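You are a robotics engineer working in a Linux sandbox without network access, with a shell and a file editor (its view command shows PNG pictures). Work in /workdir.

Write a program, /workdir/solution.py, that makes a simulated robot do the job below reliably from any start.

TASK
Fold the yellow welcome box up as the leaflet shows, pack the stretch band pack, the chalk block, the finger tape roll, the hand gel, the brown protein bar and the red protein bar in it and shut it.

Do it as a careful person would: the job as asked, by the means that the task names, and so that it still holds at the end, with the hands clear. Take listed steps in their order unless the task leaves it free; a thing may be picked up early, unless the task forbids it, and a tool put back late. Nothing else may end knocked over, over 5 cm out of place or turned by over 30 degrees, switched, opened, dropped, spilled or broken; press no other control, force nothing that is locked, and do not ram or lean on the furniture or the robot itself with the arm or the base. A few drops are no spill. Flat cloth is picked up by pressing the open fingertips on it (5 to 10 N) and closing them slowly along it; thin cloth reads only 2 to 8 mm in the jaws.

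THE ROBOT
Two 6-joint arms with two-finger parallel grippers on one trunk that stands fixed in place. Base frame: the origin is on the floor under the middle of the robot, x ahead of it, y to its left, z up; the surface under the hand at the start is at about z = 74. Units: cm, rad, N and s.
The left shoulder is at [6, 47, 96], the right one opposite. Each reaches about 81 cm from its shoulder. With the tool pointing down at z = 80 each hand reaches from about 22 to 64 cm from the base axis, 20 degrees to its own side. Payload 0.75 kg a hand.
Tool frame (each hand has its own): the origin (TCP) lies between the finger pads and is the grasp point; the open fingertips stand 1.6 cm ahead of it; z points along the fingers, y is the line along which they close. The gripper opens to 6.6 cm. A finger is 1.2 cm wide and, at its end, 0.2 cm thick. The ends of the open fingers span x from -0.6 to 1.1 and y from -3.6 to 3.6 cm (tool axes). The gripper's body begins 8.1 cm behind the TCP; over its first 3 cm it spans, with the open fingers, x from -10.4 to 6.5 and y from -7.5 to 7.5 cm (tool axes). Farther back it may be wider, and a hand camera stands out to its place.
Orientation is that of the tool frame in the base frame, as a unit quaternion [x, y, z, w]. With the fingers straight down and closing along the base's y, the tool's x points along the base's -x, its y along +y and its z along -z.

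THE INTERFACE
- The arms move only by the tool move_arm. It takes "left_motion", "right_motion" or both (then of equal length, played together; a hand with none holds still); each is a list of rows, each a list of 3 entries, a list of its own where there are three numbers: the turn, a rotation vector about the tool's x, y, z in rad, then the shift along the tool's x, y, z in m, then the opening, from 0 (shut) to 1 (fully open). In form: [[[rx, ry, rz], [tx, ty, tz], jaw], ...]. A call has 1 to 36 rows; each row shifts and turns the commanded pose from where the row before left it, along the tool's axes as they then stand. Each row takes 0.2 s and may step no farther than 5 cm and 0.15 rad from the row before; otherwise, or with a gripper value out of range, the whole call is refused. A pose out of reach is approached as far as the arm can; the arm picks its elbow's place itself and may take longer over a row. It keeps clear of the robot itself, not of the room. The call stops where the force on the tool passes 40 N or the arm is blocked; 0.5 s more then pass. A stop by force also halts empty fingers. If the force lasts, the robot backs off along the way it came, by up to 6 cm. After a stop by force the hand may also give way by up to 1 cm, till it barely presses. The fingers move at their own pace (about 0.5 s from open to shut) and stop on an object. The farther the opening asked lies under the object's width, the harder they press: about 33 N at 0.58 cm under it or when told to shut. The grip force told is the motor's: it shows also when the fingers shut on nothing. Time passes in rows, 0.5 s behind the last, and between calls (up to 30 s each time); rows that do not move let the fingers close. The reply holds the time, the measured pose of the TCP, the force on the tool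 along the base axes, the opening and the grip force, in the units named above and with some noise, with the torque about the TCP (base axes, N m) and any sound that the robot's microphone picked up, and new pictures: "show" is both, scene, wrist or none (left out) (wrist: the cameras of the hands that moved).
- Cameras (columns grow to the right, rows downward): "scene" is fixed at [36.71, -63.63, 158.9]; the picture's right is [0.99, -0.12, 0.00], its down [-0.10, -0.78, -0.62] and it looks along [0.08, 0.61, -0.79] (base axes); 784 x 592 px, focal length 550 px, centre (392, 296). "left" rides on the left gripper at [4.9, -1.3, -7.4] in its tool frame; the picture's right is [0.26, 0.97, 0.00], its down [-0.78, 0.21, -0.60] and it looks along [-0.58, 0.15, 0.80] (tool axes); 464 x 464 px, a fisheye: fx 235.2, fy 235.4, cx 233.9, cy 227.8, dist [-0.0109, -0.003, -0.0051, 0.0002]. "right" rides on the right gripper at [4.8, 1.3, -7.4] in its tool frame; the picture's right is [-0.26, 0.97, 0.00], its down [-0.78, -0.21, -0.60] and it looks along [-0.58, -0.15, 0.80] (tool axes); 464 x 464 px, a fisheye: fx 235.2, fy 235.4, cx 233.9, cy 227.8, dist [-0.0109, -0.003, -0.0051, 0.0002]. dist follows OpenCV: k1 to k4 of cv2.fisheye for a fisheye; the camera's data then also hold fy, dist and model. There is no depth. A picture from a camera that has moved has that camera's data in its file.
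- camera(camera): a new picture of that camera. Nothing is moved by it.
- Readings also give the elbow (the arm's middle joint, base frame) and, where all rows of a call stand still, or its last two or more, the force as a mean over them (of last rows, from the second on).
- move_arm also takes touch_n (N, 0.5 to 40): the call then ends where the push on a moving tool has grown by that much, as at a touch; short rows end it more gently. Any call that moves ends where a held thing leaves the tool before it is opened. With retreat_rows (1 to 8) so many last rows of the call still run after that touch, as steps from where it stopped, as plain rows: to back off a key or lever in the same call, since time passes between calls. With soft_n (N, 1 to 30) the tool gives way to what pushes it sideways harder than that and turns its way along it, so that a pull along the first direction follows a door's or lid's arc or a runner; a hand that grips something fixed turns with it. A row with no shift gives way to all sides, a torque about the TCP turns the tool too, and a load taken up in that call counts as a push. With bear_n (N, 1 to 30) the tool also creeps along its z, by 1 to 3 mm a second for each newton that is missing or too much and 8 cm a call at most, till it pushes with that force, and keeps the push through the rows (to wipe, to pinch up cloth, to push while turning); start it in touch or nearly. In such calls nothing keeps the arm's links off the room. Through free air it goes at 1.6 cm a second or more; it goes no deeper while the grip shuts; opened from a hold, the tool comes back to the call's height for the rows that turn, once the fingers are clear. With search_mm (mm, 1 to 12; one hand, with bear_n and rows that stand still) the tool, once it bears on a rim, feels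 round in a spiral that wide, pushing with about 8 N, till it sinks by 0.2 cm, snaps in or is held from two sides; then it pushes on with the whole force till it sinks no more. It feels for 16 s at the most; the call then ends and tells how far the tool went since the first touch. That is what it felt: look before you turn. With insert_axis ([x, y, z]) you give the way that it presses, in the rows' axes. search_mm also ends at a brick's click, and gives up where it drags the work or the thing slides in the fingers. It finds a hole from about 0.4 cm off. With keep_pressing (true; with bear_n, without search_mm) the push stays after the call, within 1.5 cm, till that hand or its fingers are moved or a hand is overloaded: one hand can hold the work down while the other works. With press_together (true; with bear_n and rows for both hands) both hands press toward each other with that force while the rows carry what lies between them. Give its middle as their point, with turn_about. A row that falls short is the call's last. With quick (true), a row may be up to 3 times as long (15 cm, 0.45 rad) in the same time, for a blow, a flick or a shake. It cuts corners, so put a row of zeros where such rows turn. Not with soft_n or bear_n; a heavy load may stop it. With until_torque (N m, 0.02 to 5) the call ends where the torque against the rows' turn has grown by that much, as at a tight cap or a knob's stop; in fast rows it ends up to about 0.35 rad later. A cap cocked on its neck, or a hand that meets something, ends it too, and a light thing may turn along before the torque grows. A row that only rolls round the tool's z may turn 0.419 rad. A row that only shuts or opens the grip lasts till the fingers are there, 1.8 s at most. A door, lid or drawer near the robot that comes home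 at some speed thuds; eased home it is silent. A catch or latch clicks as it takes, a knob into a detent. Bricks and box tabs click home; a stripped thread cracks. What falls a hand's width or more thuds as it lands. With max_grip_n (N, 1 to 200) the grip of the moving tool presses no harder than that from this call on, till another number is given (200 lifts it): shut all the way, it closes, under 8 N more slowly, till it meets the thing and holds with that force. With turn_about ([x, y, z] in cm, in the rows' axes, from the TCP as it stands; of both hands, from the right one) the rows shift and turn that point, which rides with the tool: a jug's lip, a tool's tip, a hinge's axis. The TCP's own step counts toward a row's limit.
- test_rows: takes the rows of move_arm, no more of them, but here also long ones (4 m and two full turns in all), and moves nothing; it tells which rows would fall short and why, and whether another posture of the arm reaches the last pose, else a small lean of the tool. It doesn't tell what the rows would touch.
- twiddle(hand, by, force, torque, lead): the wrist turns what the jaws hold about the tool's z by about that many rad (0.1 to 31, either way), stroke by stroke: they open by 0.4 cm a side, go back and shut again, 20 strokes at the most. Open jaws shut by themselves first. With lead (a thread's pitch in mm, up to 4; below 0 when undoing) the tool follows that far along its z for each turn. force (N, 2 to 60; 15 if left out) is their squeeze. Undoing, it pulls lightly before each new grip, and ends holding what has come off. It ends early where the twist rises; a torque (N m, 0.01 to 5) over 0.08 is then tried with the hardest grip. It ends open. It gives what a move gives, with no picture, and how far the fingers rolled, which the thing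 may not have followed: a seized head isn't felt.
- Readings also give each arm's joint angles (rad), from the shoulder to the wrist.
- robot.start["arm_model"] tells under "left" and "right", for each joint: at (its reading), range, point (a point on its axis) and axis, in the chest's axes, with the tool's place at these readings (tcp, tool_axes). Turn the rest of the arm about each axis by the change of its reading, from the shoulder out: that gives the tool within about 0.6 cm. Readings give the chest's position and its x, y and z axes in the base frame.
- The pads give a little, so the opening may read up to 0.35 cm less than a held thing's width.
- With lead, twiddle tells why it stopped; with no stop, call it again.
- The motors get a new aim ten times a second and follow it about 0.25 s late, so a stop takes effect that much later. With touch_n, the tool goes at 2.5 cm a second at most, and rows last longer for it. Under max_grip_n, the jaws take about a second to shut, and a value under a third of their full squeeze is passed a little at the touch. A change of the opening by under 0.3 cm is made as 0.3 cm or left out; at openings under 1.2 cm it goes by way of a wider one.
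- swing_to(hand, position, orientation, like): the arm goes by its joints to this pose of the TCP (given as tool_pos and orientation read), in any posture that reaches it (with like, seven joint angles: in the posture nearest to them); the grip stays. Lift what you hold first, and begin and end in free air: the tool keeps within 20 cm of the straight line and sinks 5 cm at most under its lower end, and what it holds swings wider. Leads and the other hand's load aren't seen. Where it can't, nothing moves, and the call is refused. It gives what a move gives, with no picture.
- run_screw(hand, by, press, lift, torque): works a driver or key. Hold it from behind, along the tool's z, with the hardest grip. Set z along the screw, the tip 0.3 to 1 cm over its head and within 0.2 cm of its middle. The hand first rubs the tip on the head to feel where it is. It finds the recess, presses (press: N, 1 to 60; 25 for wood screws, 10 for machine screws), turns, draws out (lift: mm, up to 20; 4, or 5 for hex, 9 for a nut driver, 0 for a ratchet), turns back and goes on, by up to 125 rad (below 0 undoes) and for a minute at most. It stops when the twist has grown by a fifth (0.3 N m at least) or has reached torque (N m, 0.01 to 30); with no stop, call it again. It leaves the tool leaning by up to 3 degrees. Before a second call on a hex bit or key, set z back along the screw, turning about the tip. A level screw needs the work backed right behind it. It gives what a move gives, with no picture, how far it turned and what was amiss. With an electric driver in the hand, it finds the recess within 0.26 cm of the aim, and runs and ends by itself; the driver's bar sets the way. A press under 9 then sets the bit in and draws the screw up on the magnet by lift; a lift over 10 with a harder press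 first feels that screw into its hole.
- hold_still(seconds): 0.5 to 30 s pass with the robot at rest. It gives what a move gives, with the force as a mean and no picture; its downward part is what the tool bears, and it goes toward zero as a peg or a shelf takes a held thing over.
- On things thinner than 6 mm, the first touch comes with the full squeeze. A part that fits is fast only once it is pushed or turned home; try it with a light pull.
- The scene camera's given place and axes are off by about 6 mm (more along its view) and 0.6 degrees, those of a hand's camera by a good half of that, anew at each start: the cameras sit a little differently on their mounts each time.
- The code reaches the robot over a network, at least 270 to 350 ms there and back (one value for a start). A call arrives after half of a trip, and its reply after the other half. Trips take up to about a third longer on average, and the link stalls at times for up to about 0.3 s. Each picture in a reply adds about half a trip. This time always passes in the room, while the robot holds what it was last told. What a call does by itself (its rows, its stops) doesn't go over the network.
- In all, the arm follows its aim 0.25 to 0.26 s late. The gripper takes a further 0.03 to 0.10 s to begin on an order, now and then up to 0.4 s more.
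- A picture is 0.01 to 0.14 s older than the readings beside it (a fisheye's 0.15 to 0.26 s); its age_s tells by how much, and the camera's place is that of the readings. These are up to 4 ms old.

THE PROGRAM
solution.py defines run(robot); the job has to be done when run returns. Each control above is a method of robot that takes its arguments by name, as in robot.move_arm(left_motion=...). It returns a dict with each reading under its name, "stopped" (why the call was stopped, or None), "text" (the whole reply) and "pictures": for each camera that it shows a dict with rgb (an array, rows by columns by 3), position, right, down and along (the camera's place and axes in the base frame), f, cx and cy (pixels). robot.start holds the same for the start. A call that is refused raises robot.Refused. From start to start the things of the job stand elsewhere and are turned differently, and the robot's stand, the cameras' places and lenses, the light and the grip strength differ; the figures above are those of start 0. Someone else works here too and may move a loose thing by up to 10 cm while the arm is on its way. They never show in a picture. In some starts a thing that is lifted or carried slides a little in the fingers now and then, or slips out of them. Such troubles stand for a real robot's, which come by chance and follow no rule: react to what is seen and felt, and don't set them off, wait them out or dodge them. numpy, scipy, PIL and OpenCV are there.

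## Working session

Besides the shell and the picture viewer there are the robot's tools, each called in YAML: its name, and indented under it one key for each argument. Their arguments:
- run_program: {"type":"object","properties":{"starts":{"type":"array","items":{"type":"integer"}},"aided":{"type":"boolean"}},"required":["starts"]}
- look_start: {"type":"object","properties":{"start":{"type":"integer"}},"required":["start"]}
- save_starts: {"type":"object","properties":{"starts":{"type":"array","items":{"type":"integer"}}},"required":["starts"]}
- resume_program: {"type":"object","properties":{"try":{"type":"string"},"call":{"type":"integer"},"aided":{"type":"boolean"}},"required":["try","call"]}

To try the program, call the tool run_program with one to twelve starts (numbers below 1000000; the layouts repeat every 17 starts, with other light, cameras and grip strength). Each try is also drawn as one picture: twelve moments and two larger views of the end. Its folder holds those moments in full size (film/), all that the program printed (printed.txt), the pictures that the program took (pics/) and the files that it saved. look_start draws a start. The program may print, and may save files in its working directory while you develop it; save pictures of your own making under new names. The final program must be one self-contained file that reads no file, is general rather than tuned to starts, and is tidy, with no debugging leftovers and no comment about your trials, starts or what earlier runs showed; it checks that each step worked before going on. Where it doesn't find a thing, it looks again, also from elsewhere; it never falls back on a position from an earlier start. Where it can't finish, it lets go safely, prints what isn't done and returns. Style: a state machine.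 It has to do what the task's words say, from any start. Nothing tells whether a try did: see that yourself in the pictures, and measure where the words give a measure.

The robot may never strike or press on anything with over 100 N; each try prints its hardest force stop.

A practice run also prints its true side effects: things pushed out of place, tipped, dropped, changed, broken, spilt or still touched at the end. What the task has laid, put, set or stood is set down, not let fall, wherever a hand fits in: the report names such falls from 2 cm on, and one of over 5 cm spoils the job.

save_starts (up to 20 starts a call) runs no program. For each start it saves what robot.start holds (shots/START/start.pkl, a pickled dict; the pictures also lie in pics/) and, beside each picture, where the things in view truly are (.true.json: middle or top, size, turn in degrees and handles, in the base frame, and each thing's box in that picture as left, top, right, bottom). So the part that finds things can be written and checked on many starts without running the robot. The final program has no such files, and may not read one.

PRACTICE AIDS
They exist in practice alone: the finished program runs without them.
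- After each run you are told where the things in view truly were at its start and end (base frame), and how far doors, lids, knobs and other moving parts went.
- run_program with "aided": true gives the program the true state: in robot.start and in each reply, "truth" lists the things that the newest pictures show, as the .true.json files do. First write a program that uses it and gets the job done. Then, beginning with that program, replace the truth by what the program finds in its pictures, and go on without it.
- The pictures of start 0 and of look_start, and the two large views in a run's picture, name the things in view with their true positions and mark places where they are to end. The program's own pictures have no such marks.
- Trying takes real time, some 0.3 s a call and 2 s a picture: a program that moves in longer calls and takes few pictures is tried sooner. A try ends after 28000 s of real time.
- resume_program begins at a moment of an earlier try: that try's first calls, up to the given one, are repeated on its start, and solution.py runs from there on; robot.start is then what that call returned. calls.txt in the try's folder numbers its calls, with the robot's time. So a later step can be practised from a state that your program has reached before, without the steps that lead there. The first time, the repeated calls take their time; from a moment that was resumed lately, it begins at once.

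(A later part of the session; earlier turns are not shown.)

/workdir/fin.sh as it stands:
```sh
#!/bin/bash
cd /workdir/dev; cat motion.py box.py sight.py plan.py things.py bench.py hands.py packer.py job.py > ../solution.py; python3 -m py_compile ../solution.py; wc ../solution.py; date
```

```bash
cd /workdir && ./fin.sh && cp solution.py solution_140.py && rm -rf dev140 && cp -r dev dev140 && python3 unused.py 2>&1 | tail; python3 -m pyflakes solution.py 2>&1 | head; grep -n "open(\|pickle\|truth\|#" solution.py | head; awk 'length>130' solution.py | wc -l
```

```text
  2209  13179 109556 ../solution.py
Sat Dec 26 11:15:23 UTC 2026
unused def __call__
no self pressing
no self edge_pose
no self seen_again
no self room_beside
no self slide
python3.13: No module named pyflakes
0
```

run_program:
  starts: [230,231,232,233,234,235,236,237,238,239,240,261]

```text
start 230: the program ran to its end; ended at 1071 s after 440 calls; force stops 0; side effects: none; picture: runs/140_start230/film.png
truly, at the start (base frame, cm): yellow welcome box middle [44.1, -3.3, 74.1], turned 172.0 degrees; stretch band pack middle [48.9, 32.7, 75.0], turned 0.0 degrees; yellow welcome box inside top [44.0, -3.5, 74.3], turned 172.0 degrees; chalk block middle [47.9, 25.7, 75.1], turned -93.0 degrees; finger tape roll middle [61.7, 34.5, 75.2], turned -74.0 degrees; hand gel middle [61.6, 24.9, 75.0], turned -11.0 degrees; brown protein bar middle [36.1, 23.7, 74.9], turned 6.0 degrees; red protein bar middle [36.7, 33.8, 74.9], turned 6.0 degrees; yellow welcome box right side middle [30.8, -1.5, 74.1], turned to 0.0 degrees (shut 90.0, open 0.0); yellow welcome box right front ear middle [32.3, 9.6, 74.1], turned to -0.0 degrees (shut 90.0, open 0.0); yellow welcome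 box front wall middle [45.6, 8.0, 74.1], turned to -0.0 degrees (shut 90.0, open 0.0); yellow welcome box right back ear middle [29.3, -12.7, 74.1], turned to 0.0 degrees (shut 90.0, open 0.0); yellow welcome box wall top middle [46.0, 11.1, 74.1], turned to -0.0 degrees (shut 90.0, open 0.0); yellow welcome box back wall middle [42.5, -14.6, 74.1], turned to -0.0 degrees (shut 90.0, open 0.0); yellow welcome box inner wall middle [46.4, 14.1, 74.1], turned to -0.0 degrees (shut 90.0, open 0.0); yellow welcome box left side middle [57.3, -5.1, 74.1], turned to 0.0 degrees (shut 90.0, open 0.0)
truly, at the end (base frame, cm): yellow welcome box middle [41.8, 3.9, 74.1], turned 179.0 degrees; yellow welcome box inside top [41.8, 3.7, 74.3], turned 179.0 degrees; yellow welcome box wall top middle [42.0, 12.2, 79.7], turned to 84.4 degrees (shut 90.0, open 0.0); star collar middle [45.5, 46.0, 74.9], turned -56.0 degrees; yellow welcome box front wall middle [42.0, 12.6, 76.9], turned to 89.5 degrees (shut 90.0, open 0.0); dumbbell bar middle [36.5, 52.0, 76.1], turned 89.0 degrees; yellow welcome box inner wall middle [41.9, 11.8, 77.0], turned to 94.8 degrees (shut 90.0, open 0.0); yellow welcome box lid flap middle [41.9, 11.4, 77.3], turned to 87.5 degrees (shut 90.0, open 0.0); small yellow plate middle [56.5, 40.5, 78.6], turned 0.0 degrees; medium green plate middle [56.5, 44.9, 79.6], turned 0.0 degrees; large red plate middle [56.5, 49.3, 80.3], turned 0.0 degrees; yellow welcome box right lid wing middle [31.6, 3.7, 77.5], turned to 90.8 degrees (shut 90.0, open 0.0); yellow welcome box right side middle [31.1, 4.1, 76.9], turned to 89.9 degrees (shut 90.0, open 0.0); yellow welcome box lid middle [41.8, 3.2, 79.6], turned to 92.3 degrees (shut 90.0, open 0.0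); yellow welcome box back wall middle [41.6, -4.9, 76.9], turned to 87.7 degrees (shut 90.0, open 0.0); large red plate middle [56.5, 53.7, 80.3], turned 0.0 degrees
truly, parts that move: yellow welcome box right side turns from 90 (shut) to 0 (open) degrees: 0 at the start, 0 to 151.5 on the way, 89.9 at the end; yellow welcome box right front ear turns from 90 (shut) to 0 (open) degrees: -0 at the start, -46.8 to 149.5 on the way, 89.6 at the end; yellow welcome box front wall turns from 90 (shut) to 0 (open) degrees: -0 at the start, -0.1 to 90.5 on the way, 89.5 at the end; yellow welcome box right back ear turns from 90 (shut) to 0 (open) degrees: 0 at the start, -46.7 to 150 on the way, 89.5 at the end; yellow welcome box wall top turns from 90 (shut) to 0 (open) degrees: -0 at the start, -0 to 98.2 on the way, 84.4 at the end; yellow welcome box back wall turns from 90 (shut) to 0 (open) degrees: -0 at the start, -0.1 to 90.4 on the way, 87.7 at the end; yellow welcome box inner wall turns from 90 (shut) to 0 (open) degrees: -0 at the start, -0 to 109.2 on the way, 94.8 at the end; yellow welcome box left side turns from 90 (shut) to 0 (open) degrees: 0 at the start, 0 to 148.7 on the way, 89.7 at the end
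The box is folded, packed and shut.

start 231: the program ran to its end; ended at 1076 s after 455 calls; force stops 0; side effects: none; picture: runs/140_start231/film.png
truly, at the start (base frame, cm): yellow welcome box middle [41.7, 0.0, 74.1], turned -157.0 degrees; stretch band pack middle [48.4, 33.2, 75.0], turned 3.0 degrees; yellow welcome box inside top [41.8, -0.1, 74.3], turned -157.0 degrees; chalk block middle [45.5, 26.0, 75.1], turned -97.0 degrees; finger tape roll middle [59.5, 31.9, 75.2], turned -92.0 degrees; hand gel middle [55.0, 24.2, 75.0], turned 7.0 degrees; brown protein bar middle [32.7, 26.4, 74.9], turned -17.0 degrees; red protein bar middle [34.9, 34.2, 74.9], turned -5.0 degrees; yellow welcome box right front ear middle [25.0, 5.3, 74.1], turned to -0.0 degrees (shut 90.0, open 0.0); yellow welcome box right side middle [29.3, -5.1, 74.1], turned to 0.0 degrees (shut 90.0, open 0.0); yellow welcome box front wall middle [37.3, 10.6, 74.1], turned to -0.0 degrees (shut 90.0, open 0.0); yellow welcome box wall top middle [36.1, 13.4, 74.1], turned to -0.0 degrees (shut 90.0, open 0.0); dumbbell bar middle [36.5, 52.0, 76.1], turned 89.0 degrees; yellow welcome box inner wall middle [35.0, 16.2, 74.1], turned to -0.0 degrees (shut 90.0, open 0.0); yellow welcome box right back ear middle [33.7, -15.5, 74.1], turned to 0.0 degrees (shut 90.0, open 0.0); star collar middle [45.5, 46.0, 74.9], turned -56.0 degrees
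truly, at the end (base frame, cm): yellow welcome box middle [40.2, 4.1, 74.1], turned -180.0 degrees; yellow welcome box inside top [40.2, 4.0, 74.3], turned -180.0 degrees; yellow welcome box wall top middle [40.2, 12.5, 79.7], turned to 83.8 degrees (shut 90.0, open 0.0); dumbbell bar middle [36.5, 52.0, 76.1], turned 89.0 degrees; star collar middle [45.5, 46.0, 74.9], turned -56.0 degrees; yellow welcome box front wall middle [40.2, 12.8, 76.9], turned to 89.5 degrees (shut 90.0, open 0.0); yellow welcome box inner wall middle [40.2, 12.1, 77.0], turned to 95.4 degrees (shut 90.0, open 0.0); yellow welcome box lid flap middle [40.2, 11.6, 77.4], turned to 87.6 degrees (shut 90.0, open 0.0); small yellow plate middle [56.5, 40.5, 78.6], turned 0.0 degrees; medium green plate middle [56.5, 44.9, 79.6], turned 0.0 degrees; large red plate middle [56.5, 49.3, 80.3], turned 0.0 degrees; yellow welcome box back wall middle [40.2, -4.7, 76.9], turned to 87.7 degrees (shut 90.0, open 0.0); yellow welcome box right lid wing middle [30.2, 3.7, 77.5], turned to 93.9 degrees (shut 90.0, open 0.0); yellow welcome box right side middle [29.5, 4.1, 76.9], turned to 89.7 degrees (shut 90.0, open 0.0); yellow welcome box lid middle [40.2, 3.4, 79.7], turned to 92.1 degrees (shut 90.0, open 0.0); star collar middle [45.5, 57.0, 74.9], turned -90.0 degrees
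truly, parts that move: yellow welcome box right front ear turns from 90 (shut) to 0 (open) degrees: -0 at the start, -36.6 to 149.9 on the way, 89.6 at the end; yellow welcome box right side turns from 90 (shut) to 0 (open) degrees: 0 at the start, 0 to 148.9 on the way, 89.7 at the end; yellow welcome box front wall turns from 90 (shut) to 0 (open) degrees: -0 at the start, -0.1 to 90 on the way, 89.5 at the end; yellow welcome box wall top turns from 90 (shut) to 0 (open) degrees: -0 at the start, -0 to 97.3 on the way, 83.8 at the end; yellow welcome box inner wall turns from 90 (shut) to 0 (open) degrees: -0 at the start, -0 to 109.6 on the way, 95.4 at the end; yellow welcome box right back ear turns from 90 (shut) to 0 (open) degrees: 0 at the start, -36.5 to 150.1 on the way, 89.5 at the end; yellow welcome box right lid wing turns from 90 (shut) to 0 (open) degrees: 0 at the start, 0 to 159.5 on the way, 93.9 at the end; yellow welcome box lid turns from 90 (shut) to 0 (open) degrees: 0 at the start, -1 to 92.1 on the way, 92.1 at the end
The box is folded, packed and shut.

start 232: the program ran to its end; ended at 1111 s after 452 calls; force stops 0; side effects: none; picture: runs/140_start232/film.png
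truly, at the start (base frame, cm): yellow welcome box middle [41.0, -3.5, 74.1], turned 167.0 degrees; stretch band pack middle [49.1, 32.9, 75.0], turned 14.0 degrees; yellow welcome box inside top [41.0, -3.7, 74.3], turned 167.0 degrees; chalk block middle [47.5, 22.2, 75.1], turned -65.0 degrees; finger tape roll middle [59.7, 35.1, 75.2], turned -83.0 degrees; hand gel middle [57.9, 25.6, 75.0], turned 10.0 degrees; brown protein bar middle [33.8, 22.7, 74.9], turned 10.0 degrees; red protein bar middle [34.6, 33.3, 74.9], turned 13.0 degrees; yellow welcome box right side middle [28.0, -0.4, 74.1], turned to 0.0 degrees (shut 90.0, open 0.0); yellow welcome box right front ear middle [30.6, 10.6, 74.1], turned to -0.0 degrees (shut 90.0, open 0.0); yellow welcome box right back ear middle [25.4, -11.3, 74.1], turned to 0.0 degrees (shut 90.0, open 0.0); yellow welcome box front wall middle [43.7, 7.6, 74.1], turned to -0.0 degrees (shut 90.0, open 0.0); yellow welcome box back wall middle [38.4, -14.6, 74.1], turned to -0.0 degrees (shut 90.0, open 0.0); yellow welcome box wall top middle [44.4, 10.6, 74.1], turned to -0.0 degrees (shut 90.0, open 0.0); yellow welcome box inner wall middle [45.1, 13.6, 74.1], turned to -0.0 degrees (shut 90.0, open 0.0); yellow welcome box right lid wing middle [23.7, -22.7, 74.1], turned to 0.0 degrees (shut 90.0, open 0.0)
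truly, at the end (base frame, cm): yellow welcome box inside top [40.6, 3.9, 74.3], turned 180.0 degrees; yellow welcome box wall top middle [40.6, 12.4, 79.7], turned to 84.9 degrees (shut 90.0, open 0.0); yellow welcome box front wall middle [40.6, 12.8, 76.9], turned to 89.5 degrees (shut 90.0, open 0.0); dumbbell bar middle [36.5, 52.0, 76.1], turned 89.0 degrees; yellow welcome box inner wall middle [40.6, 12.0, 77.0], turned to 94.4 degrees (shut 90.0, open 0.0); yellow welcome box lid flap middle [40.6, 11.6, 77.2], turned to 87.0 degrees (shut 90.0, open 0.0); small yellow plate middle [56.5, 40.5, 78.6], turned 0.0 degrees; medium green plate middle [56.5, 44.9, 79.6], turned 0.0 degrees; large red plate middle [56.5, 49.3, 80.3], turned 0.0 degrees; yellow welcome box right side middle [29.9, 4.1, 76.9], turned to 89.9 degrees (shut 90.0, open 0.0); yellow welcome box right lid wing middle [30.3, 3.7, 77.4], turned to 89.0 degrees (shut 90.0, open 0.0); yellow welcome box lid middle [40.6, 3.4, 79.6], turned to 92.8 degrees (shut 90.0, open 0.0); yellow welcome box back wall middle [40.6, -4.7, 76.9], turned to 87.7 degrees (shut 90.0, open 0.0); star collar middle [45.5, 57.0, 74.9], turned -90.0 degrees; large red plate middle [56.5, 53.7, 80.3], turned 0.0 degrees; yellow welcome box left side middle [51.2, 4.1, 76.9], turned to 91.2 degrees (shut 90.0, open 0.0)
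truly, parts that move: yellow welcome box right side turns from 90 (shut) to 0 (open) degrees: 0 at the start, 0 to 154 on the way, 89.9 at the end; yellow welcome box right front ear turns from 90 (shut) to 0 (open) degrees: -0 at the start, -55.8 to 150.2 on the way, 89.6 at the end; yellow welcome box right back ear turns from 90 (shut) to 0 (open) degrees: 0 at the start, -55.8 to 150.1 on the way, 89.5 at the end; yellow welcome box front wall turns from 90 (shut) to 0 (open) degrees: -0 at the start, -0.1 to 90.4 on the way, 89.5 at the end; yellow welcome box back wall turns from 90 (shut) to 0 (open) degrees: -0 at the start, -0.1 to 90.5 on the way, 87.7 at the end; yellow welcome box wall top turns from 90 (shut) to 0 (open) degrees: -0 at the start, -0 to 98.3 on the way, 84.9 at the end; yellow welcome box inner wall turns from 90 (shut) to 0 (open) degrees: -0 at the start, -0 to 109.2 on the way, 94.4 at the end; yellow welcome box right lid wing turns from 90 (shut) to 0 (open) degrees: 0 at the start, 0 to 151.5 on the way, 89 at the end
pack: the stretch band pack has moved
The box is folded, packed and shut.

start 233: the program ran to its end; ended at 1208 s after 518 calls; force stops 0; side effects: none; picture: runs/140_start233/film.png
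truly, at the start (base frame, cm): yellow welcome box middle [39.9, -2.0, 74.1], turned -169.0 degrees; stretch band pack middle [46.4, 34.9, 75.0], turned 7.0 degrees; yellow welcome box inside top [39.9, -2.2, 74.3], turned -169.0 degrees; chalk block middle [46.8, 24.5, 75.1], turned -88.0 degrees; finger tape roll middle [58.7, 34.5, 75.2], turned -88.0 degrees; hand gel middle [55.7, 25.5, 75.0], turned -17.0 degrees; brown protein bar middle [34.8, 27.7, 74.9], turned 4.0 degrees; red protein bar middle [33.5, 34.1, 74.9], turned 2.0 degrees; yellow welcome box right side middle [26.7, -4.5, 74.1], turned to 0.0 degrees (shut 90.0, open 0.0); yellow welcome box right front ear middle [24.6, 6.5, 74.1], turned to -0.0 degrees (shut 90.0, open 0.0); dumbbell bar middle [36.5, 52.0, 76.1], turned 89.0 degrees; star collar middle [45.5, 46.0, 74.9], turned -56.0 degrees; yellow welcome box front wall middle [37.7, 9.2, 74.1], turned to -0.0 degrees (shut 90.0, open 0.0); yellow welcome box right back ear middle [28.8, -15.6, 74.1], turned to 0.0 degrees (shut 90.0, open 0.0); yellow welcome box wall top middle [37.2, 12.2, 74.1], turned to -0.0 degrees (shut 90.0, open 0.0); yellow welcome box inner wall middle [36.6, 15.2, 74.1], turned to -0.0 degrees (shut 90.0, open 0.0)
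truly, at the end (base frame, cm): yellow welcome box inside top [41.7, 5.2, 74.3], turned -180.0 degrees; yellow welcome box wall top middle [41.7, 13.7, 79.7], turned to 83.4 degrees (shut 90.0, open 0.0); yellow welcome box front wall middle [41.7, 14.1, 76.9], turned to 89.5 degrees (shut 90.0, open 0.0); yellow welcome box inner wall middle [41.7, 13.3, 77.0], turned to 95.8 degrees (shut 90.0, open 0.0); star collar middle [45.5, 46.0, 74.9], turned -56.0 degrees; yellow welcome box lid flap middle [41.7, 12.9, 76.9], turned to 86.1 degrees (shut 90.0, open 0.0); dumbbell bar middle [36.5, 52.0, 76.1], turned 89.0 degrees; small yellow plate middle [56.5, 40.5, 78.6], turned 0.0 degrees; medium green plate middle [56.5, 44.9, 79.6], turned 0.0 degrees; yellow welcome box right side middle [31.0, 5.4, 76.9], turned to 89.6 degrees (shut 90.0, open 0.0); yellow welcome box right lid wing middle [31.7, 4.9, 77.3], turned to 94.8 degrees (shut 90.0, open 0.0); large red plate middle [56.5, 49.3, 80.3], turned 0.0 degrees; yellow welcome box lid middle [41.7, 4.7, 79.4], turned to 93.8 degrees (shut 90.0, open 0.0); star collar middle [45.5, 57.0, 74.9], turned -90.0 degrees; yellow welcome box back wall middle [41.7, -3.4, 76.9], turned to 87.8 degrees (shut 90.0, open 0.0); large red plate middle [56.5, 53.7, 80.3], turned 0.0 degrees
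truly, parts that move: yellow welcome box right side turns from 90 (shut) to 0 (open) degrees: 0 at the start, 0 to 150.9 on the way, 89.6 at the end; yellow welcome box right front ear turns from 90 (shut) to 0 (open) degrees: -0 at the start, -44.6 to 149.9 on the way, 89.6 at the end; yellow welcome box front wall turns from 90 (shut) to 0 (open) degrees: -0 at the start, -0.1 to 90.4 on the way, 89.5 at the end; yellow welcome box right back ear turns from 90 (shut) to 0 (open) degrees: 0 at the start, -44.6 to 148.9 on the way, 89.5 at the end; yellow welcome box wall top turns from 90 (shut) to 0 (open) degrees: -0 at the start, -0 to 98.1 on the way, 83.4 at the end; yellow welcome box inner wall turns from 90 (shut) to 0 (open) degrees: -0 at the start, -0.1 to 110.5 on the way, 95.8 at the end; yellow welcome box right lid wing turns from 90 (shut) to 0 (open) degrees: 0 at the start, 0 to 160.1 on the way, 94.8 at the end; yellow welcome box lid flap turns from 90 (shut) to 0 (open) degrees: 0 at the start, 0 to 123.7 on the way, 86.1 at the end
lock_front: the box has moved
pack: the finger tape roll has moved
The box is folded, packed and shut.

start 234: the program ran to its end; ended at 1104 s after 456 calls; force stops 0; side effects: none; picture: runs/140_start234/film.png
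truly, at the start (base frame, cm): yellow welcome box middle [40.7, -0.6, 74.1], turned -170.0 degrees; stretch band pack middle [47.5, 32.7, 75.0], turned -12.0 degrees; yellow welcome box inside top [40.7, -0.8, 74.3], turned -170.0 degrees; chalk block middle [47.0, 25.0, 75.1], turned -93.0 degrees; finger tape roll middle [56.8, 32.7, 75.2], turned -96.0 degrees; hand gel middle [59.8, 21.4, 75.0], turned -12.0 degrees; brown protein bar middle [33.4, 25.0, 74.9], turned 11.0 degrees; red protein bar middle [33.7, 34.6, 74.9], turned 9.0 degrees; dumbbell bar middle [36.5, 52.0, 76.1], turned 89.0 degrees; yellow welcome box right side middle [27.4, -2.9, 74.1], turned to 0.0 degrees (shut 90.0, open 0.0); yellow welcome box right front ear middle [25.5, 8.2, 74.1], turned to -0.0 degrees (shut 90.0, open 0.0); star collar middle [45.5, 46.0, 74.9], turned -56.0 degrees; large red plate middle [56.5, 49.3, 80.3], turned 0.0 degrees; medium green plate middle [56.5, 44.9, 79.6], turned 0.0 degrees; large red plate middle [56.5, 53.7, 80.3], turned 0.0 degrees; small yellow plate middle [56.5, 40.5, 78.6], turned 0.0 degrees
truly, at the end (base frame, cm): yellow welcome box inside top [41.5, 4.0, 74.3], turned 180.0 degrees; yellow welcome box wall top middle [41.6, 12.5, 79.7], turned to 85.2 degrees (shut 90.0, open 0.0); yellow welcome box front wall middle [41.6, 12.8, 76.9], turned to 89.5 degrees (shut 90.0, open 0.0); star collar middle [45.5, 46.0, 74.9], turned -56.0 degrees; yellow welcome box inner wall middle [41.6, 12.1, 77.0], turned to 94.0 degrees (shut 90.0, open 0.0); dumbbell bar middle [36.5, 52.0, 76.1], turned 89.0 degrees; yellow welcome box lid flap middle [41.6, 11.6, 76.7], turned to 85.4 degrees (shut 90.0, open 0.0); small yellow plate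 middle [56.5, 40.5, 78.6], turned 0.0 degrees; medium green plate middle [56.5, 44.9, 79.6], turned 0.0 degrees; large red plate middle [56.5, 49.3, 80.3], turned 0.0 degrees; yellow welcome box right side middle [30.9, 4.2, 76.9], turned to 89.9 degrees (shut 90.0, open 0.0); yellow welcome box right lid wing middle [31.4, 3.7, 77.2], turned to 91.1 degrees (shut 90.0, open 0.0); yellow welcome box lid middle [41.5, 3.4, 79.3], turned to 94.4 degrees (shut 90.0, open 0.0); yellow welcome box back wall middle [41.5, -4.6, 76.9], turned to 87.9 degrees (shut 90.0, open 0.0); star collar middle [45.5, 57.0, 74.9], turned -90.0 degrees; large red plate middle [56.5, 53.7, 80.3], turned 0.0 degrees
truly, parts that move: yellow welcome box right side turns from 90 (shut) to 0 (open) degrees: 0 at the start, 0 to 151.9 on the way, 89.9 at the end; yellow welcome box right front ear turns from 90 (shut) to 0 (open) degrees: -0 at the start, -48.2 to 149.5 on the way, 89.6 at the end; yellow welcome box right lid wing turns from 90 (shut) to 0 (open) degrees: 0 at the start, 0 to 155.1 on the way, 91.1 at the end; yellow welcome box lid flap turns from 90 (shut) to 0 (open) degrees: 0 at the start, 0 to 119.6 on the way, 85.4 at the end; yellow welcome box lid turns from 90 (shut) to 0 (open) degrees: 0 at the start, -1 to 94.4 on the way, 94.4 at the end; yellow welcome box right back ear turns from 90 (shut) to 0 (open) degrees: 0 at the start, -48.2 to 148.9 on the way, 89.5 at the end; yellow welcome box back wall turns from 90 (shut) to 0 (open) degrees: -0 at the start, -0.1 to 90.4 on the way, 87.9 at the end; yellow welcome box front wall turns from 90 (shut) to 0 (open) degrees: -0 at the start, -0.1 to 90.5 on the way, 89.5 at the end
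The box is folded, packed and shut.

start 235: the program ran to its end; ended at 1151 s after 476 calls; force stops 0; side effects: none; picture: runs/140_start235/film.png
truly, at the start (base frame, cm): yellow welcome box middle [44.4, -2.9, 74.1], turned -168.0 degrees; stretch band pack middle [45.8, 32.7, 75.0], turned -11.0 degrees; yellow welcome box inside top [44.4, -3.0, 74.3], turned -168.0 degrees; chalk block middle [45.2, 23.0, 75.1], turned -72.0 degrees; finger tape roll middle [58.2, 30.2, 75.2], turned -73.0 degrees; hand gel middle [61.4, 20.6, 75.0], turned -16.0 degrees; brown protein bar middle [33.4, 24.6, 74.9], turned 20.0 degrees; red protein bar middle [33.3, 34.0, 74.9], turned 11.0 degrees; yellow welcome box right side middle [31.2, -5.7, 74.1], turned to 0.0 degrees (shut 90.0, open 0.0); yellow welcome box right front ear middle [28.9, 5.4, 74.1], turned to -0.0 degrees (shut 90.0, open 0.0); medium green plate middle [56.5, 44.9, 79.6], turned 0.0 degrees; small yellow plate middle [56.5, 40.5, 78.6], turned 0.0 degrees; large red plate middle [56.5, 49.3, 80.3], turned 0.0 degrees; star collar middle [45.5, 46.0, 74.9], turned -56.0 degrees; yellow welcome box right back ear middle [33.6, -16.7, 74.1], turned to 0.0 degrees (shut 90.0, open 0.0); yellow welcome box front wall middle [42.0, 8.3, 74.1], turned to -0.0 degrees (shut 90.0, open 0.0)
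truly, at the end (base frame, cm): yellow welcome box inside top [40.9, 3.8, 74.3], turned -179.0 degrees; yellow welcome box wall top middle [40.8, 12.3, 79.7], turned to 84.3 degrees (shut 90.0, open 0.0); star collar middle [45.5, 46.0, 74.9], turned -56.0 degrees; dumbbell bar middle [36.5, 52.0, 76.1], turned 89.0 degrees; yellow welcome box front wall middle [40.7, 12.7, 76.9], turned to 89.5 degrees (shut 90.0, open 0.0); yellow welcome box inner wall middle [40.8, 11.9, 77.0], turned to 94.9 degrees (shut 90.0, open 0.0); yellow welcome box lid flap middle [40.8, 11.5, 77.4], turned to 87.7 degrees (shut 90.0, open 0.0); small yellow plate middle [56.5, 40.5, 78.6], turned 0.0 degrees; medium green plate middle [56.5, 44.9, 79.6], turned 0.0 degrees; large red plate middle [56.5, 49.3, 80.3], turned 0.0 degrees; yellow welcome box right lid wing middle [30.7, 3.5, 77.5], turned to 90.2 degrees (shut 90.0, open 0.0); yellow welcome box right side middle [30.2, 3.8, 76.9], turned to 89.9 degrees (shut 90.0, open 0.0); yellow welcome box back wall middle [41.0, -4.8, 76.9], turned to 87.7 degrees (shut 90.0, open 0.0); yellow welcome box lid middle [40.9, 3.3, 79.7], turned to 92.1 degrees (shut 90.0, open 0.0); star collar middle [45.5, 57.0, 74.9], turned -90.0 degrees; large red plate middle [56.5, 53.7, 80.3], turned 0.0 degrees
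truly, parts that move: yellow welcome box right side turns from 90 (shut) to 0 (open) degrees: 0 at the start, 0 to 152.4 on the way, 89.9 at the end; yellow welcome box right front ear turns from 90 (shut) to 0 (open) degrees: -0 at the start, -50 to 149.2 on the way, 89.6 at the end; yellow welcome box right back ear turns from 90 (shut) to 0 (open) degrees: 0 at the start, -50 to 149.2 on the way, 89.5 at the end; yellow welcome box front wall turns from 90 (shut) to 0 (open) degrees: -0 at the start, -0.1 to 90.4 on the way, 89.5 at the end; yellow welcome box right lid wing turns from 90 (shut) to 0 (open) degrees: 0 at the start, 0 to 153.2 on the way, 90.2 at the end; yellow welcome box lid turns from 90 (shut) to 0 (open) degrees: 0 at the start, -1 to 92.1 on the way, 92.1 at the end; yellow welcome box lid flap turns from 90 (shut) to 0 (open) degrees: 0 at the start, 0 to 119.6 on the way, 87.7 at the end; yellow welcome box back wall turns from 90 (shut) to 0 (open) degrees: -0 at the start, -0.2 to 90.4 on the way, 87.7 at the end
The box is folded, packed and shut.

start 236: the program ran to its end; ended at 1133 s after 456 calls; force stops 1, the hardest at 40 N; side effects: none; picture: runs/140_start236/film.png
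truly, at the start (base frame, cm): yellow welcome box middle [43.1, -2.2, 74.1], turned 180.0 degrees; stretch band pack middle [49.1, 32.2, 75.0], turned -7.0 degrees; yellow welcome box inside top [43.1, -2.4, 74.3], turned 180.0 degrees; chalk block middle [47.5, 23.5, 75.1], turned -77.0 degrees; finger tape roll middle [59.0, 34.5, 75.2], turned -85.0 degrees; hand gel middle [59.7, 23.9, 75.0], turned 19.0 degrees; brown protein bar middle [33.2, 21.9, 74.9], turned 8.0 degrees; red protein bar middle [33.4, 32.0, 74.9], turned 13.0 degrees; yellow welcome box right side middle [29.7, -2.2, 74.1], turned to 0.0 degrees (shut 90.0, open 0.0); yellow welcome box right front ear middle [29.8, 9.0, 74.1], turned to -0.0 degrees (shut 90.0, open 0.0); yellow welcome box right back ear middle [29.7, -13.5, 74.1], turned to 0.0 degrees (shut 90.0, open 0.0); dumbbell bar middle [36.5, 52.0, 76.1], turned 89.0 degrees; star collar middle [45.5, 46.0, 74.9], turned -56.0 degrees; yellow welcome box front wall middle [43.2, 9.2, 74.1], turned to -0.0 degrees (shut 90.0, open 0.0); yellow welcome box wall top middle [43.2, 12.3, 74.1], turned to -0.0 degrees (shut 90.0, open 0.0); medium green plate middle [56.5, 44.9, 79.6], turned 0.0 degrees
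truly, at the end (base frame, cm): yellow welcome box inside top [41.5, 4.7, 74.3], turned 180.0 degrees; yellow welcome box wall top middle [41.6, 13.2, 79.7], turned to 85.0 degrees (shut 90.0, open 0.0); star collar middle [45.5, 46.0, 74.9], turned -56.0 degrees; yellow welcome box front wall middle [41.6, 13.5, 76.9], turned to 89.5 degrees (shut 90.0, open 0.0); dumbbell bar middle [36.5, 52.0, 76.1], turned 89.0 degrees; yellow welcome box inner wall middle [41.6, 12.8, 77.0], turned to 94.2 degrees (shut 90.0, open 0.0); yellow welcome box lid flap middle [41.6, 12.4, 76.7], turned to 85.4 degrees (shut 90.0, open 0.0); small yellow plate middle [56.5, 40.5, 78.6], turned 0.0 degrees; medium green plate middle [56.5, 44.9, 79.6], turned 0.0 degrees; large red plate middle [56.5, 49.3, 80.3], turned 0.0 degrees; yellow welcome box right side middle [30.9, 4.9, 76.9], turned to 89.9 degrees (shut 90.0, open 0.0); yellow welcome box right lid wing middle [31.3, 4.4, 77.2], turned to 90.0 degrees (shut 90.0, open 0.0); yellow welcome box lid middle [41.5, 4.1, 79.3], turned to 94.5 degrees (shut 90.0, open 0.0); star collar middle [45.5, 57.0, 74.9], turned -90.0 degrees; yellow welcome box back wall middle [41.5, -3.9, 76.9], turned to 87.9 degrees (shut 90.0, open 0.0); large red plate middle [56.5, 53.7, 80.3], turned 0.0 degrees
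truly, parts that move: yellow welcome box right side turns from 90 (shut) to 0 (open) degrees: 0 at the start, 0 to 152.4 on the way, 89.9 at the end; yellow welcome box right front ear turns from 90 (shut) to 0 (open) degrees: -0 at the start, -50.1 to 149.5 on the way, 89.6 at the end; yellow welcome box right back ear turns from 90 (shut) to 0 (open) degrees: 0 at the start, -50 to 148.5 on the way, 89.5 at the end; yellow welcome box front wall turns from 90 (shut) to 0 (open) degrees: -0 at the start, -0.1 to 90.4 on the way, 89.5 at the end; yellow welcome box wall top turns from 90 (shut) to 0 (open) degrees: -0 at the start, -0 to 98.2 on the way, 85 at the end; yellow welcome box right lid wing turns from 90 (shut) to 0 (open) degrees: 0 at the start, 0 to 153 on the way, 90 at the end; yellow welcome box lid flap turns from 90 (shut) to 0 (open) degrees: 0 at the start, 0 to 114.2 on the way, 85.4 at the end; yellow welcome box lid turns from 90 (shut) to 0 (open) degrees: 0 at the start, -0.8 to 94.5 on the way, 94.5 at the end
crease_sides: an arm was stopped: stopped in row 3 (right hand): the force on the tool passed its limit at 40 N (the readings are from after the stop); the commanded pose is now the measured one
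The box is folded, packed and shut.

start 237: the program ran to its end; ended at 1079 s after 453 calls; force stops 0; side effects: none; picture: runs/140_start237/film.png
truly, at the start (base frame, cm): yellow welcome box middle [44.6, -0.1, 74.1], turned -163.0 degrees; stretch band pack middle [49.7, 33.5, 75.0], turned 4.0 degrees; yellow welcome box inside top [44.6, -0.3, 74.3], turned -163.0 degrees; chalk block middle [45.5, 26.5, 75.1], turned -96.0 degrees; finger tape roll middle [59.8, 29.1, 75.2], turned -82.0 degrees; hand gel middle [54.5, 22.5, 75.0], turned 5.0 degrees; brown protein bar middle [33.7, 23.1, 74.9], turned 20.0 degrees; red protein bar middle [35.0, 31.8, 74.9], turned -14.0 degrees; yellow welcome box right front ear middle [28.5, 6.8, 74.1], turned to -0.0 degrees (shut 90.0, open 0.0); yellow welcome box right side middle [31.7, -4.0, 74.1], turned to 0.0 degrees (shut 90.0, open 0.0); yellow welcome box front wall middle [41.3, 10.8, 74.1], turned to -0.0 degrees (shut 90.0, open 0.0); yellow welcome box right back ear middle [35.0, -14.7, 74.1], turned to 0.0 degrees (shut 90.0, open 0.0); yellow welcome box wall top middle [40.4, 13.8, 74.1], turned to -0.0 degrees (shut 90.0, open 0.0); yellow welcome box inner wall middle [39.5, 16.7, 74.1], turned to -0.0 degrees (shut 90.0, open 0.0); yellow welcome box back wall middle [47.9, -11.0, 74.1], turned to -0.0 degrees (shut 90.0, open 0.0); dumbbell bar middle [36.5, 52.0, 76.1], turned 89.0 degrees
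truly, at the end (base frame, cm): yellow welcome box inside top [41.0, 4.3, 74.3], turned 178.0 degrees; yellow welcome box wall top middle [41.3, 12.8, 79.7], turned to 84.5 degrees (shut 90.0, open 0.0); yellow welcome box front wall middle [41.3, 13.1, 76.9], turned to 89.5 degrees (shut 90.0, open 0.0); star collar middle [45.5, 46.0, 74.9], turned -56.0 degrees; yellow welcome box inner wall middle [41.3, 12.4, 77.0], turned to 94.7 degrees (shut 90.0, open 0.0); dumbbell bar middle [36.5, 52.0, 76.1], turned 89.0 degrees; yellow welcome box lid flap middle [41.2, 12.0, 76.7], turned to 85.4 degrees (shut 90.0, open 0.0); small yellow plate middle [56.5, 40.5, 78.6], turned 0.0 degrees; medium green plate middle [56.5, 44.9, 79.6], turned 0.0 degrees; large red plate middle [56.5, 49.3, 80.3], turned 0.0 degrees; yellow welcome box right side middle [30.4, 4.8, 76.9], turned to 89.9 degrees (shut 90.0, open 0.0); yellow welcome box right lid wing middle [30.8, 4.3, 77.2], turned to 90.7 degrees (shut 90.0, open 0.0); yellow welcome box lid middle [41.0, 3.8, 79.3], turned to 94.5 degrees (shut 90.0, open 0.0); star collar middle [45.5, 57.0, 74.9], turned -90.0 degrees; yellow welcome box back wall middle [40.8, -4.3, 76.9], turned to 87.9 degrees (shut 90.0, open 0.0); large red plate middle [56.5, 53.7, 80.3], turned 0.0 degrees
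truly, parts that move: yellow welcome box right front ear turns from 90 (shut) to 0 (open) degrees: -0 at the start, -46.1 to 150 on the way, 89.6 at the end; yellow welcome box right side turns from 90 (shut) to 0 (open) degrees: 0 at the start, 0 to 151.3 on the way, 89.9 at the end; yellow welcome box front wall turns from 90 (shut) to 0 (open) degrees: -0 at the start, -0.1 to 89.9 on the way, 89.5 at the end; yellow welcome box right back ear turns from 90 (shut) to 0 (open) degrees: 0 at the start, -46.1 to 149.3 on the way, 89.5 at the end; yellow welcome box wall top turns from 90 (shut) to 0 (open) degrees: -0 at the start, -0 to 97.4 on the way, 84.5 at the end; yellow welcome box inner wall turns from 90 (shut) to 0 (open) degrees: -0 at the start, -0 to 109 on the way, 94.7 at the end; yellow welcome box back wall turns from 90 (shut) to 0 (open) degrees: -0 at the start, -0.1 to 90.4 on the way, 87.9 at the end; yellow welcome box right lid wing turns from 90 (shut) to 0 (open) degrees: 0 at the start, 0 to 154.3 on the way, 90.7 at the end
The box is folded, packed and shut.

start 238: the program ran to its end; ended at 1108 s after 442 calls; force stops 0; side effects: none; picture: runs/140_start238/film.png
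truly, at the start (base frame, cm): yellow welcome box middle [43.5, -4.7, 74.1], turned 175.0 degrees; stretch band pack middle [49.8, 33.3, 75.0], turned 0.0 degrees; yellow welcome box inside top [43.4, -4.9, 74.3], turned 175.0 degrees; chalk block middle [46.4, 23.7, 75.1], turned -64.0 degrees; finger tape roll middle [63.5, 34.5, 75.2], turned -74.0 degrees; hand gel middle [57.1, 26.1, 75.0], turned -20.0 degrees; brown protein bar middle [32.9, 22.7, 74.9], turned -3.0 degrees; red protein bar middle [36.6, 33.2, 74.9], turned -24.0 degrees; yellow welcome box right side middle [30.1, -3.5, 74.1], turned to 0.0 degrees (shut 90.0, open 0.0); yellow welcome box right front ear middle [31.2, 7.7, 74.1], turned to -0.0 degrees (shut 90.0, open 0.0); yellow welcome box right back ear middle [29.1, -14.7, 74.1], turned to 0.0 degrees (shut 90.0, open 0.0); star collar middle [45.5, 46.0, 74.9], turned -56.0 degrees; dumbbell bar middle [36.5, 52.0, 76.1], turned 89.0 degrees; medium green plate middle [56.5, 44.9, 79.6], turned 0.0 degrees; yellow welcome box front wall middle [44.6, 6.6, 74.1], turned to -0.0 degrees (shut 90.0, open 0.0); small yellow plate middle [56.5, 40.5, 78.6], turned 0.0 degrees
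truly, at the end (base frame, cm): yellow welcome box inside top [40.8, 4.7, 74.3], turned -180.0 degrees; yellow welcome box wall top middle [40.7, 13.2, 79.7], turned to 84.4 degrees (shut 90.0, open 0.0); yellow welcome box front wall middle [40.7, 13.5, 76.9], turned to 89.5 degrees (shut 90.0, open 0.0); yellow welcome box inner wall middle [40.7, 12.8, 77.0], turned to 94.8 degrees (shut 90.0, open 0.0); star collar middle [45.5, 46.0, 74.9], turned -56.0 degrees; dumbbell bar middle [36.5, 52.0, 76.1], turned 89.0 degrees; yellow welcome box lid flap middle [40.7, 12.3, 76.7], turned to 85.4 degrees (shut 90.0, open 0.0); small yellow plate middle [56.5, 40.5, 78.6], turned 0.0 degrees; medium green plate middle [56.5, 44.9, 79.6], turned 0.0 degrees; yellow welcome box right side middle [30.2, 4.7, 76.9], turned to 89.9 degrees (shut 90.0, open 0.0); large red plate middle [56.5, 49.3, 80.3], turned 0.0 degrees; yellow welcome box right lid wing middle [30.7, 4.3, 77.2], turned to 91.2 degrees (shut 90.0, open 0.0); yellow welcome box lid middle [40.8, 4.1, 79.3], turned to 94.4 degrees (shut 90.0, open 0.0); yellow welcome box back wall middle [40.9, -3.9, 76.9], turned to 87.8 degrees (shut 90.0, open 0.0); star collar middle [45.5, 57.0, 74.9], turned -90.0 degrees; large red plate middle [56.5, 53.7, 80.3], turned 0.0 degrees
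truly, parts that move: yellow welcome box right side turns from 90 (shut) to 0 (open) degrees: 0 at the start, 0 to 152.9 on the way, 89.9 at the end; yellow welcome box right front ear turns from 90 (shut) to 0 (open) degrees: -0 at the start, -52 to 150.2 on the way, 89.6 at the end; yellow welcome box right back ear turns from 90 (shut) to 0 (open) degrees: 0 at the start, -52 to 148.1 on the way, 89.5 at the end; yellow welcome box front wall turns from 90 (shut) to 0 (open) degrees: -0 at the start, -0.1 to 90.5 on the way, 89.5 at the end; yellow welcome box right lid wing turns from 90 (shut) to 0 (open) degrees: 0 at the start, 0 to 155.1 on the way, 91.2 at the end; yellow welcome box lid flap turns from 90 (shut) to 0 (open) degrees: 0 at the start, 0 to 120.8 on the way, 85.4 at the end; yellow welcome box lid turns from 90 (shut) to 0 (open) degrees: 0 at the start, -1.1 to 94.4 on the way, 94.4 at the end; yellow welcome box back wall turns from 90 (shut) to 0 (open) degrees: -0 at the start, -0.2 to 90.4 on the way, 87.8 at the end
The box is folded, packed and shut.

start 239: the program ran to its end; ended at 1114 s after 468 calls; force stops 0; side effects: none; picture: runs/140_start239/film.png
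truly, at the start (base frame, cm): yellow welcome box middle [39.5, -3.4, 74.1], turned -168.0 degrees; stretch band pack middle [46.1, 37.8, 75.0], turned -4.0 degrees; yellow welcome box inside top [39.6, -3.6, 74.3], turned -168.0 degrees; chalk block middle [45.5, 25.7, 75.1], turned -115.0 degrees; finger tape roll middle [57.6, 28.9, 75.2], turned -113.0 degrees; hand gel middle [54.5, 21.0, 75.0], turned 3.0 degrees; brown protein bar middle [34.0, 22.1, 74.9], turned 14.0 degrees; red protein bar middle [34.3, 32.2, 74.9], turned -16.0 degrees; yellow welcome box right side middle [26.4, -6.3, 74.1], turned to 0.0 degrees (shut 90.0, open 0.0); yellow welcome box right front ear middle [24.0, 4.7, 74.1], turned to -0.0 degrees (shut 90.0, open 0.0); yellow welcome box front wall middle [37.1, 7.8, 74.1], turned to -0.0 degrees (shut 90.0, open 0.0); yellow welcome box wall top middle [36.5, 10.8, 74.1], turned to -0.0 degrees (shut 90.0, open 0.0); yellow welcome box inner wall middle [35.8, 13.7, 74.1], turned to -0.0 degrees (shut 90.0, open 0.0); yellow welcome box right back ear middle [28.8, -17.3, 74.1], turned to 0.0 degrees (shut 90.0, open 0.0); yellow welcome box back wall middle [42.0, -14.6, 74.1], turned to -0.0 degrees (shut 90.0, open 0.0); dumbbell bar middle [36.5, 52.0, 76.1], turned 89.0 degrees
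truly, at the end (base frame, cm): yellow welcome box inside top [41.2, 4.1, 74.3], turned -178.0 degrees; yellow welcome box wall top middle [41.0, 12.6, 79.7], turned to 84.7 degrees (shut 90.0, open 0.0); star collar middle [45.5, 46.0, 74.9], turned -56.0 degrees; dumbbell bar middle [36.5, 52.0, 76.1], turned 89.0 degrees; yellow welcome box front wall middle [41.0, 12.9, 76.9], turned to 89.5 degrees (shut 90.0, open 0.0); yellow welcome box inner wall middle [41.0, 12.2, 77.0], turned to 94.9 degrees (shut 90.0, open 0.0); yellow welcome box lid flap middle [41.0, 11.8, 77.2], turned to 86.6 degrees (shut 90.0, open 0.0); small yellow plate middle [56.5, 40.5, 78.6], turned 0.0 degrees; medium green plate middle [56.5, 44.9, 79.6], turned 0.0 degrees; large red plate middle [56.5, 49.3, 80.3], turned 0.0 degrees; yellow welcome box right side middle [30.5, 4.0, 76.9], turned to 89.9 degrees (shut 90.0, open 0.0); yellow welcome box right lid wing middle [31.1, 3.6, 77.4], turned to 91.9 degrees (shut 90.0, open 0.0); yellow welcome box lid middle [41.2, 3.5, 79.6], turned to 92.8 degrees (shut 90.0, open 0.0); yellow welcome box back wall middle [41.4, -4.5, 76.9], turned to 87.7 degrees (shut 90.0, open 0.0); star collar middle [45.5, 57.0, 74.9], turned -90.0 degrees; large red plate middle [56.5, 53.7, 80.3], turned 0.0 degrees
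truly, parts that move: yellow welcome box right side turns from 90 (shut) to 0 (open) degrees: 0 at the start, 0 to 152.5 on the way, 89.9 at the end; yellow welcome box right front ear turns from 90 (shut) to 0 (open) degrees: -0 at the start, -50.6 to 150 on the way, 89.6 at the end; yellow welcome box front wall turns from 90 (shut) to 0 (open) degrees: -0 at the start, -0.1 to 90.5 on the way, 89.5 at the end; yellow welcome box wall top turns from 90 (shut) to 0 (open) degrees: -0 at the start, -0 to 98 on the way, 84.7 at the end; yellow welcome box inner wall turns from 90 (shut) to 0 (open) degrees: -0 at the start, -0 to 109.2 on the way, 94.9 at the end; yellow welcome box right back ear turns from 90 (shut) to 0 (open) degrees: 0 at the start, -50.5 to 149.8 on the way, 89.5 at the end; yellow welcome box back wall turns from 90 (shut) to 0 (open) degrees: -0 at the start, -0.1 to 90.5 on the way, 87.7 at the end; yellow welcome box right lid wing turns from 90 (shut) to 0 (open) degrees: 0 at the start, 0 to 155.8 on the way, 91.9 at the end
The box is folded, packed and shut.

start 240: the program ran to its end; ended at 1189 s after 513 calls; force stops 0; side effects: wb cocoa was dropped, not set down; brown protein bar was let fall 5 cm into its place; picture: runs/140_start240/film.png
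truly, at the start (base frame, cm): yellow welcome box middle [42.3, -2.7, 74.1], turned -162.0 degrees; stretch band pack middle [48.1, 33.9, 75.0], turned -21.0 degrees; yellow welcome box inside top [42.3, -2.8, 74.3], turned -162.0 degrees; chalk block middle [46.2, 24.3, 75.1], turned -89.0 degrees; finger tape roll middle [62.1, 32.2, 75.2], turned -65.0 degrees; hand gel middle [55.4, 22.6, 75.0], turned -15.0 degrees; brown protein bar middle [33.9, 21.5, 74.9], turned 15.0 degrees; red protein bar middle [35.2, 31.1, 74.9], turned 14.0 degrees; yellow welcome box right side middle [29.5, -6.8, 74.1], turned to 0.0 degrees (shut 90.0, open 0.0); yellow welcome box front wall middle [38.8, 8.2, 74.1], turned to -0.0 degrees (shut 90.0, open 0.0); yellow welcome box right front ear middle [26.1, 3.9, 74.1], turned to -0.0 degrees (shut 90.0, open 0.0); yellow welcome box wall top middle [37.8, 11.1, 74.1], turned to -0.0 degrees (shut 90.0, open 0.0); yellow welcome box inner wall middle [36.9, 14.0, 74.1], turned to -0.0 degrees (shut 90.0, open 0.0); yellow welcome box back wall middle [45.8, -13.6, 74.1], turned to -0.0 degrees (shut 90.0, open 0.0); yellow welcome box right back ear middle [33.0, -17.5, 74.1], turned to 0.0 degrees (shut 90.0, open 0.0); yellow welcome box left side middle [55.1, 1.4, 74.1], turned to 0.0 degrees (shut 90.0, open 0.0)
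truly, at the end (base frame, cm): yellow welcome box middle [40.7, 3.3, 74.1], turned 180.0 degrees; stretch band pack middle [40.3, 0.6, 75.3], turned -90.0 degrees; yellow welcome box inside top [40.7, 3.1, 74.3], turned 180.0 degrees; chalk block middle [34.5, 2.3, 75.4], turned -90.0 degrees; finger tape roll middle [46.4, 2.5, 75.5], turned -33.0 degrees; hand gel middle [40.4, 0.5, 77.4], turned -91.0 degrees; brown protein bar middle [34.3, 21.5, 74.9], turned 15.0 degrees; red protein bar middle [35.2, 31.1, 74.9], turned 14.0 degrees; yellow welcome box lid flap middle [40.5, -21.1, 90.7], turned to 66.5 degrees (shut 90.0, open 0.0); yellow welcome box right lid wing middle [30.4, -14.5, 84.9], turned to 92.0 degrees (shut 90.0, open 0.0); yellow welcome box lid middle [40.5, -15.8, 83.0], turned to 3.2 degrees (shut 90.0, open 0.0); yellow welcome box wall top middle [40.8, 11.6, 79.7], turned to 84.4 degrees (shut 90.0, open 0.0); yellow welcome box left lid wing middle [50.5, -14.7, 84.9], turned to 95.7 degrees (shut 90.0, open 0.0); yellow welcome box right front ear middle [33.0, 11.7, 76.9], turned to 89.6 degrees (shut 90.0, open 0.0); star collar middle [45.5, 46.0, 74.9], turned -56.0 degrees; dumbbell bar middle [36.5, 52.0, 76.1], turned 89.0 degrees
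truly, parts that move: yellow welcome box right side turns from 90 (shut) to 0 (open) degrees: 0 at the start, 0 to 153.1 on the way, 90 at the end; yellow welcome box front wall turns from 90 (shut) to 0 (open) degrees: -0 at the start, -0.1 to 90.1 on the way, 89.5 at the end; yellow welcome box right front ear turns from 90 (shut) to 0 (open) degrees: -0 at the start, -52.9 to 149.3 on the way, 89.6 at the end; yellow welcome box wall top turns from 90 (shut) to 0 (open) degrees: -0 at the start, -0 to 97.4 on the way, 84.4 at the end; yellow welcome box inner wall turns from 90 (shut) to 0 (open) degrees: -0 at the start, -0 to 109.6 on the way, 94.8 at the end; yellow welcome box back wall turns from 90 (shut) to 0 (open) degrees: -0 at the start, -0.1 to 90.5 on the way, 38.7 at the end; yellow welcome box right back ear turns from 90 (shut) to 0 (open) degrees: 0 at the start, -52.8 to 147.9 on the way, 87.9 at the end; yellow welcome box left side turns from 90 (shut) to 0 (open) degrees: 0 at the start, 0 to 153.8 on the way, 90.6 at the end
pack: an arm was stopped: stopped in row 8 (left hand): the held thing left the tool; the commanded pose is now the measured one
pack: the brown protein bar lay askew
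pack: the brown protein bar lay askew
pack: the brown protein bar lay askew
pack: the brown protein bar lay askew
Not done: the brown protein bar is not packed; the red protein bar is not packed; the lid is not shut

start 261: the program ran to its end; ended at 1635 s after 712 calls; force stops 1, the hardest at 46 N; side effects: none; picture: runs/140_start261/film.png
truly, at the start (base frame, cm): yellow welcome box middle [27.8, -27.5, 74.1], turned 130.0 degrees; stretch band pack middle [58.0, 0.4, 75.0], turned -52.0 degrees; yellow welcome box inside top [27.7, -27.6, 74.3], turned 130.0 degrees; chalk block middle [53.7, -7.7, 75.1], turned -145.0 degrees; finger tape roll middle [64.0, -9.6, 75.2], turned -128.0 degrees; hand gel middle [52.1, -18.4, 75.0], turned -43.0 degrees; brown protein bar middle [38.8, -1.3, 74.9], turned -34.0 degrees; red protein bar middle [45.5, 1.5, 74.9], turned -38.0 degrees; yellow welcome box left front ear middle [45.0, -30.5, 74.1], turned to -0.0 degrees (shut 90.0, open 0.0); yellow welcome box left side middle [36.4, -37.7, 74.1], turned to 0.0 degrees (shut 90.0, open 0.0); yellow welcome box front wall middle [36.5, -20.1, 74.1], turned to -0.0 degrees (shut 90.0, open 0.0); yellow welcome box wall top middle [38.9, -18.1, 74.1], turned to -0.0 degrees (shut 90.0, open 0.0); box leaflet middle [59.5, -46.1, 87.3], turned -146.0 degrees; yellow welcome box inner wall middle [41.2, -16.2, 74.1], turned to -0.0 degrees (shut 90.0, open 0.0); yellow welcome box right front ear middle [27.8, -10.0, 74.1], turned to -0.0 degrees (shut 90.0, open 0.0); yellow welcome box left back ear middle [27.8, -45.0, 74.1], turned to 0.0 degrees (shut 90.0, open 0.0)
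truly, at the end (base frame, cm): yellow welcome box inside top [37.6, -1.8, 74.3], turned 175.0 degrees; yellow welcome box wall top middle [38.3, 6.7, 79.7], turned to 84.8 degrees (shut 90.0, open 0.0); yellow welcome box front wall middle [38.3, 7.1, 76.9], turned to 89.5 degrees (shut 90.0, open 0.0); yellow welcome box inner wall middle [38.3, 6.4, 77.0], turned to 94.4 degrees (shut 90.0, open 0.0); yellow welcome box lid flap middle [38.3, 5.9, 76.7], turned to 85.4 degrees (shut 90.0, open 0.0); box leaflet middle [59.5, -46.1, 87.3], turned -146.0 degrees; yellow welcome box right side middle [27.0, -0.7, 76.9], turned to 89.7 degrees (shut 90.0, open 0.0); yellow welcome box lid middle [37.6, -2.3, 79.3], turned to 94.5 degrees (shut 90.0, open 0.0); yellow welcome box right lid wing middle [27.6, -1.2, 77.2], turned to 93.6 degrees (shut 90.0, open 0.0); yellow welcome box back wall middle [36.9, -10.3, 76.9], turned to 87.8 degrees (shut 90.0, open 0.0); dumbbell bar middle [62.6, 18.0, 76.1], turned 44.0 degrees; yellow welcome box left lid wing middle [47.7, -2.9, 77.2], turned to 91.5 degrees (shut 90.0, open 0.0); yellow welcome box left side middle [48.3, -2.4, 76.9], turned to 89.7 degrees (shut 90.0, open 0.0); star collar middle [64.7, 7.4, 74.9], turned -101.0 degrees
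truly, parts that move: yellow welcome box left front ear turns from 90 (shut) to 0 (open) degrees: -0 at the start, -31.3 to 149 on the way, 89.6 at the end; yellow welcome box left side turns from 90 (shut) to 0 (open) degrees: 0 at the start, 0 to 147.7 on the way, 89.7 at the end; yellow welcome box front wall turns from 90 (shut) to 0 (open) degrees: -0 at the start, -0.1 to 90 on the way, 89.5 at the end; yellow welcome box wall top turns from 90 (shut) to 0 (open) degrees: -0 at the start, -0.3 to 97.3 on the way, 84.8 at the end; yellow welcome box inner wall turns from 90 (shut) to 0 (open) degrees: -0 at the start, -0 to 109.3 on the way, 94.4 at the end; yellow welcome box right front ear turns from 90 (shut) to 0 (open) degrees: -0 at the start, -41.2 to 147.5 on the way, 89.6 at the end; yellow welcome box left back ear turns from 90 (shut) to 0 (open) degrees: 0 at the start, -31.3 to 149.4 on the way, 89.5 at the end; yellow welcome box back wall turns from 90 (shut) to 0 (open) degrees: -0 at the start, -0.2 to 90.5 on the way, 87.8 at the end
crease_lid_flaps: an arm was stopped: stopped in row 3 (right hand): the force on the tool passed its limit at 46 N (the readings are from after the stop); the commanded pose is now the measured one
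pack: the hand gel has moved
The box is folded, packed and shut.
```

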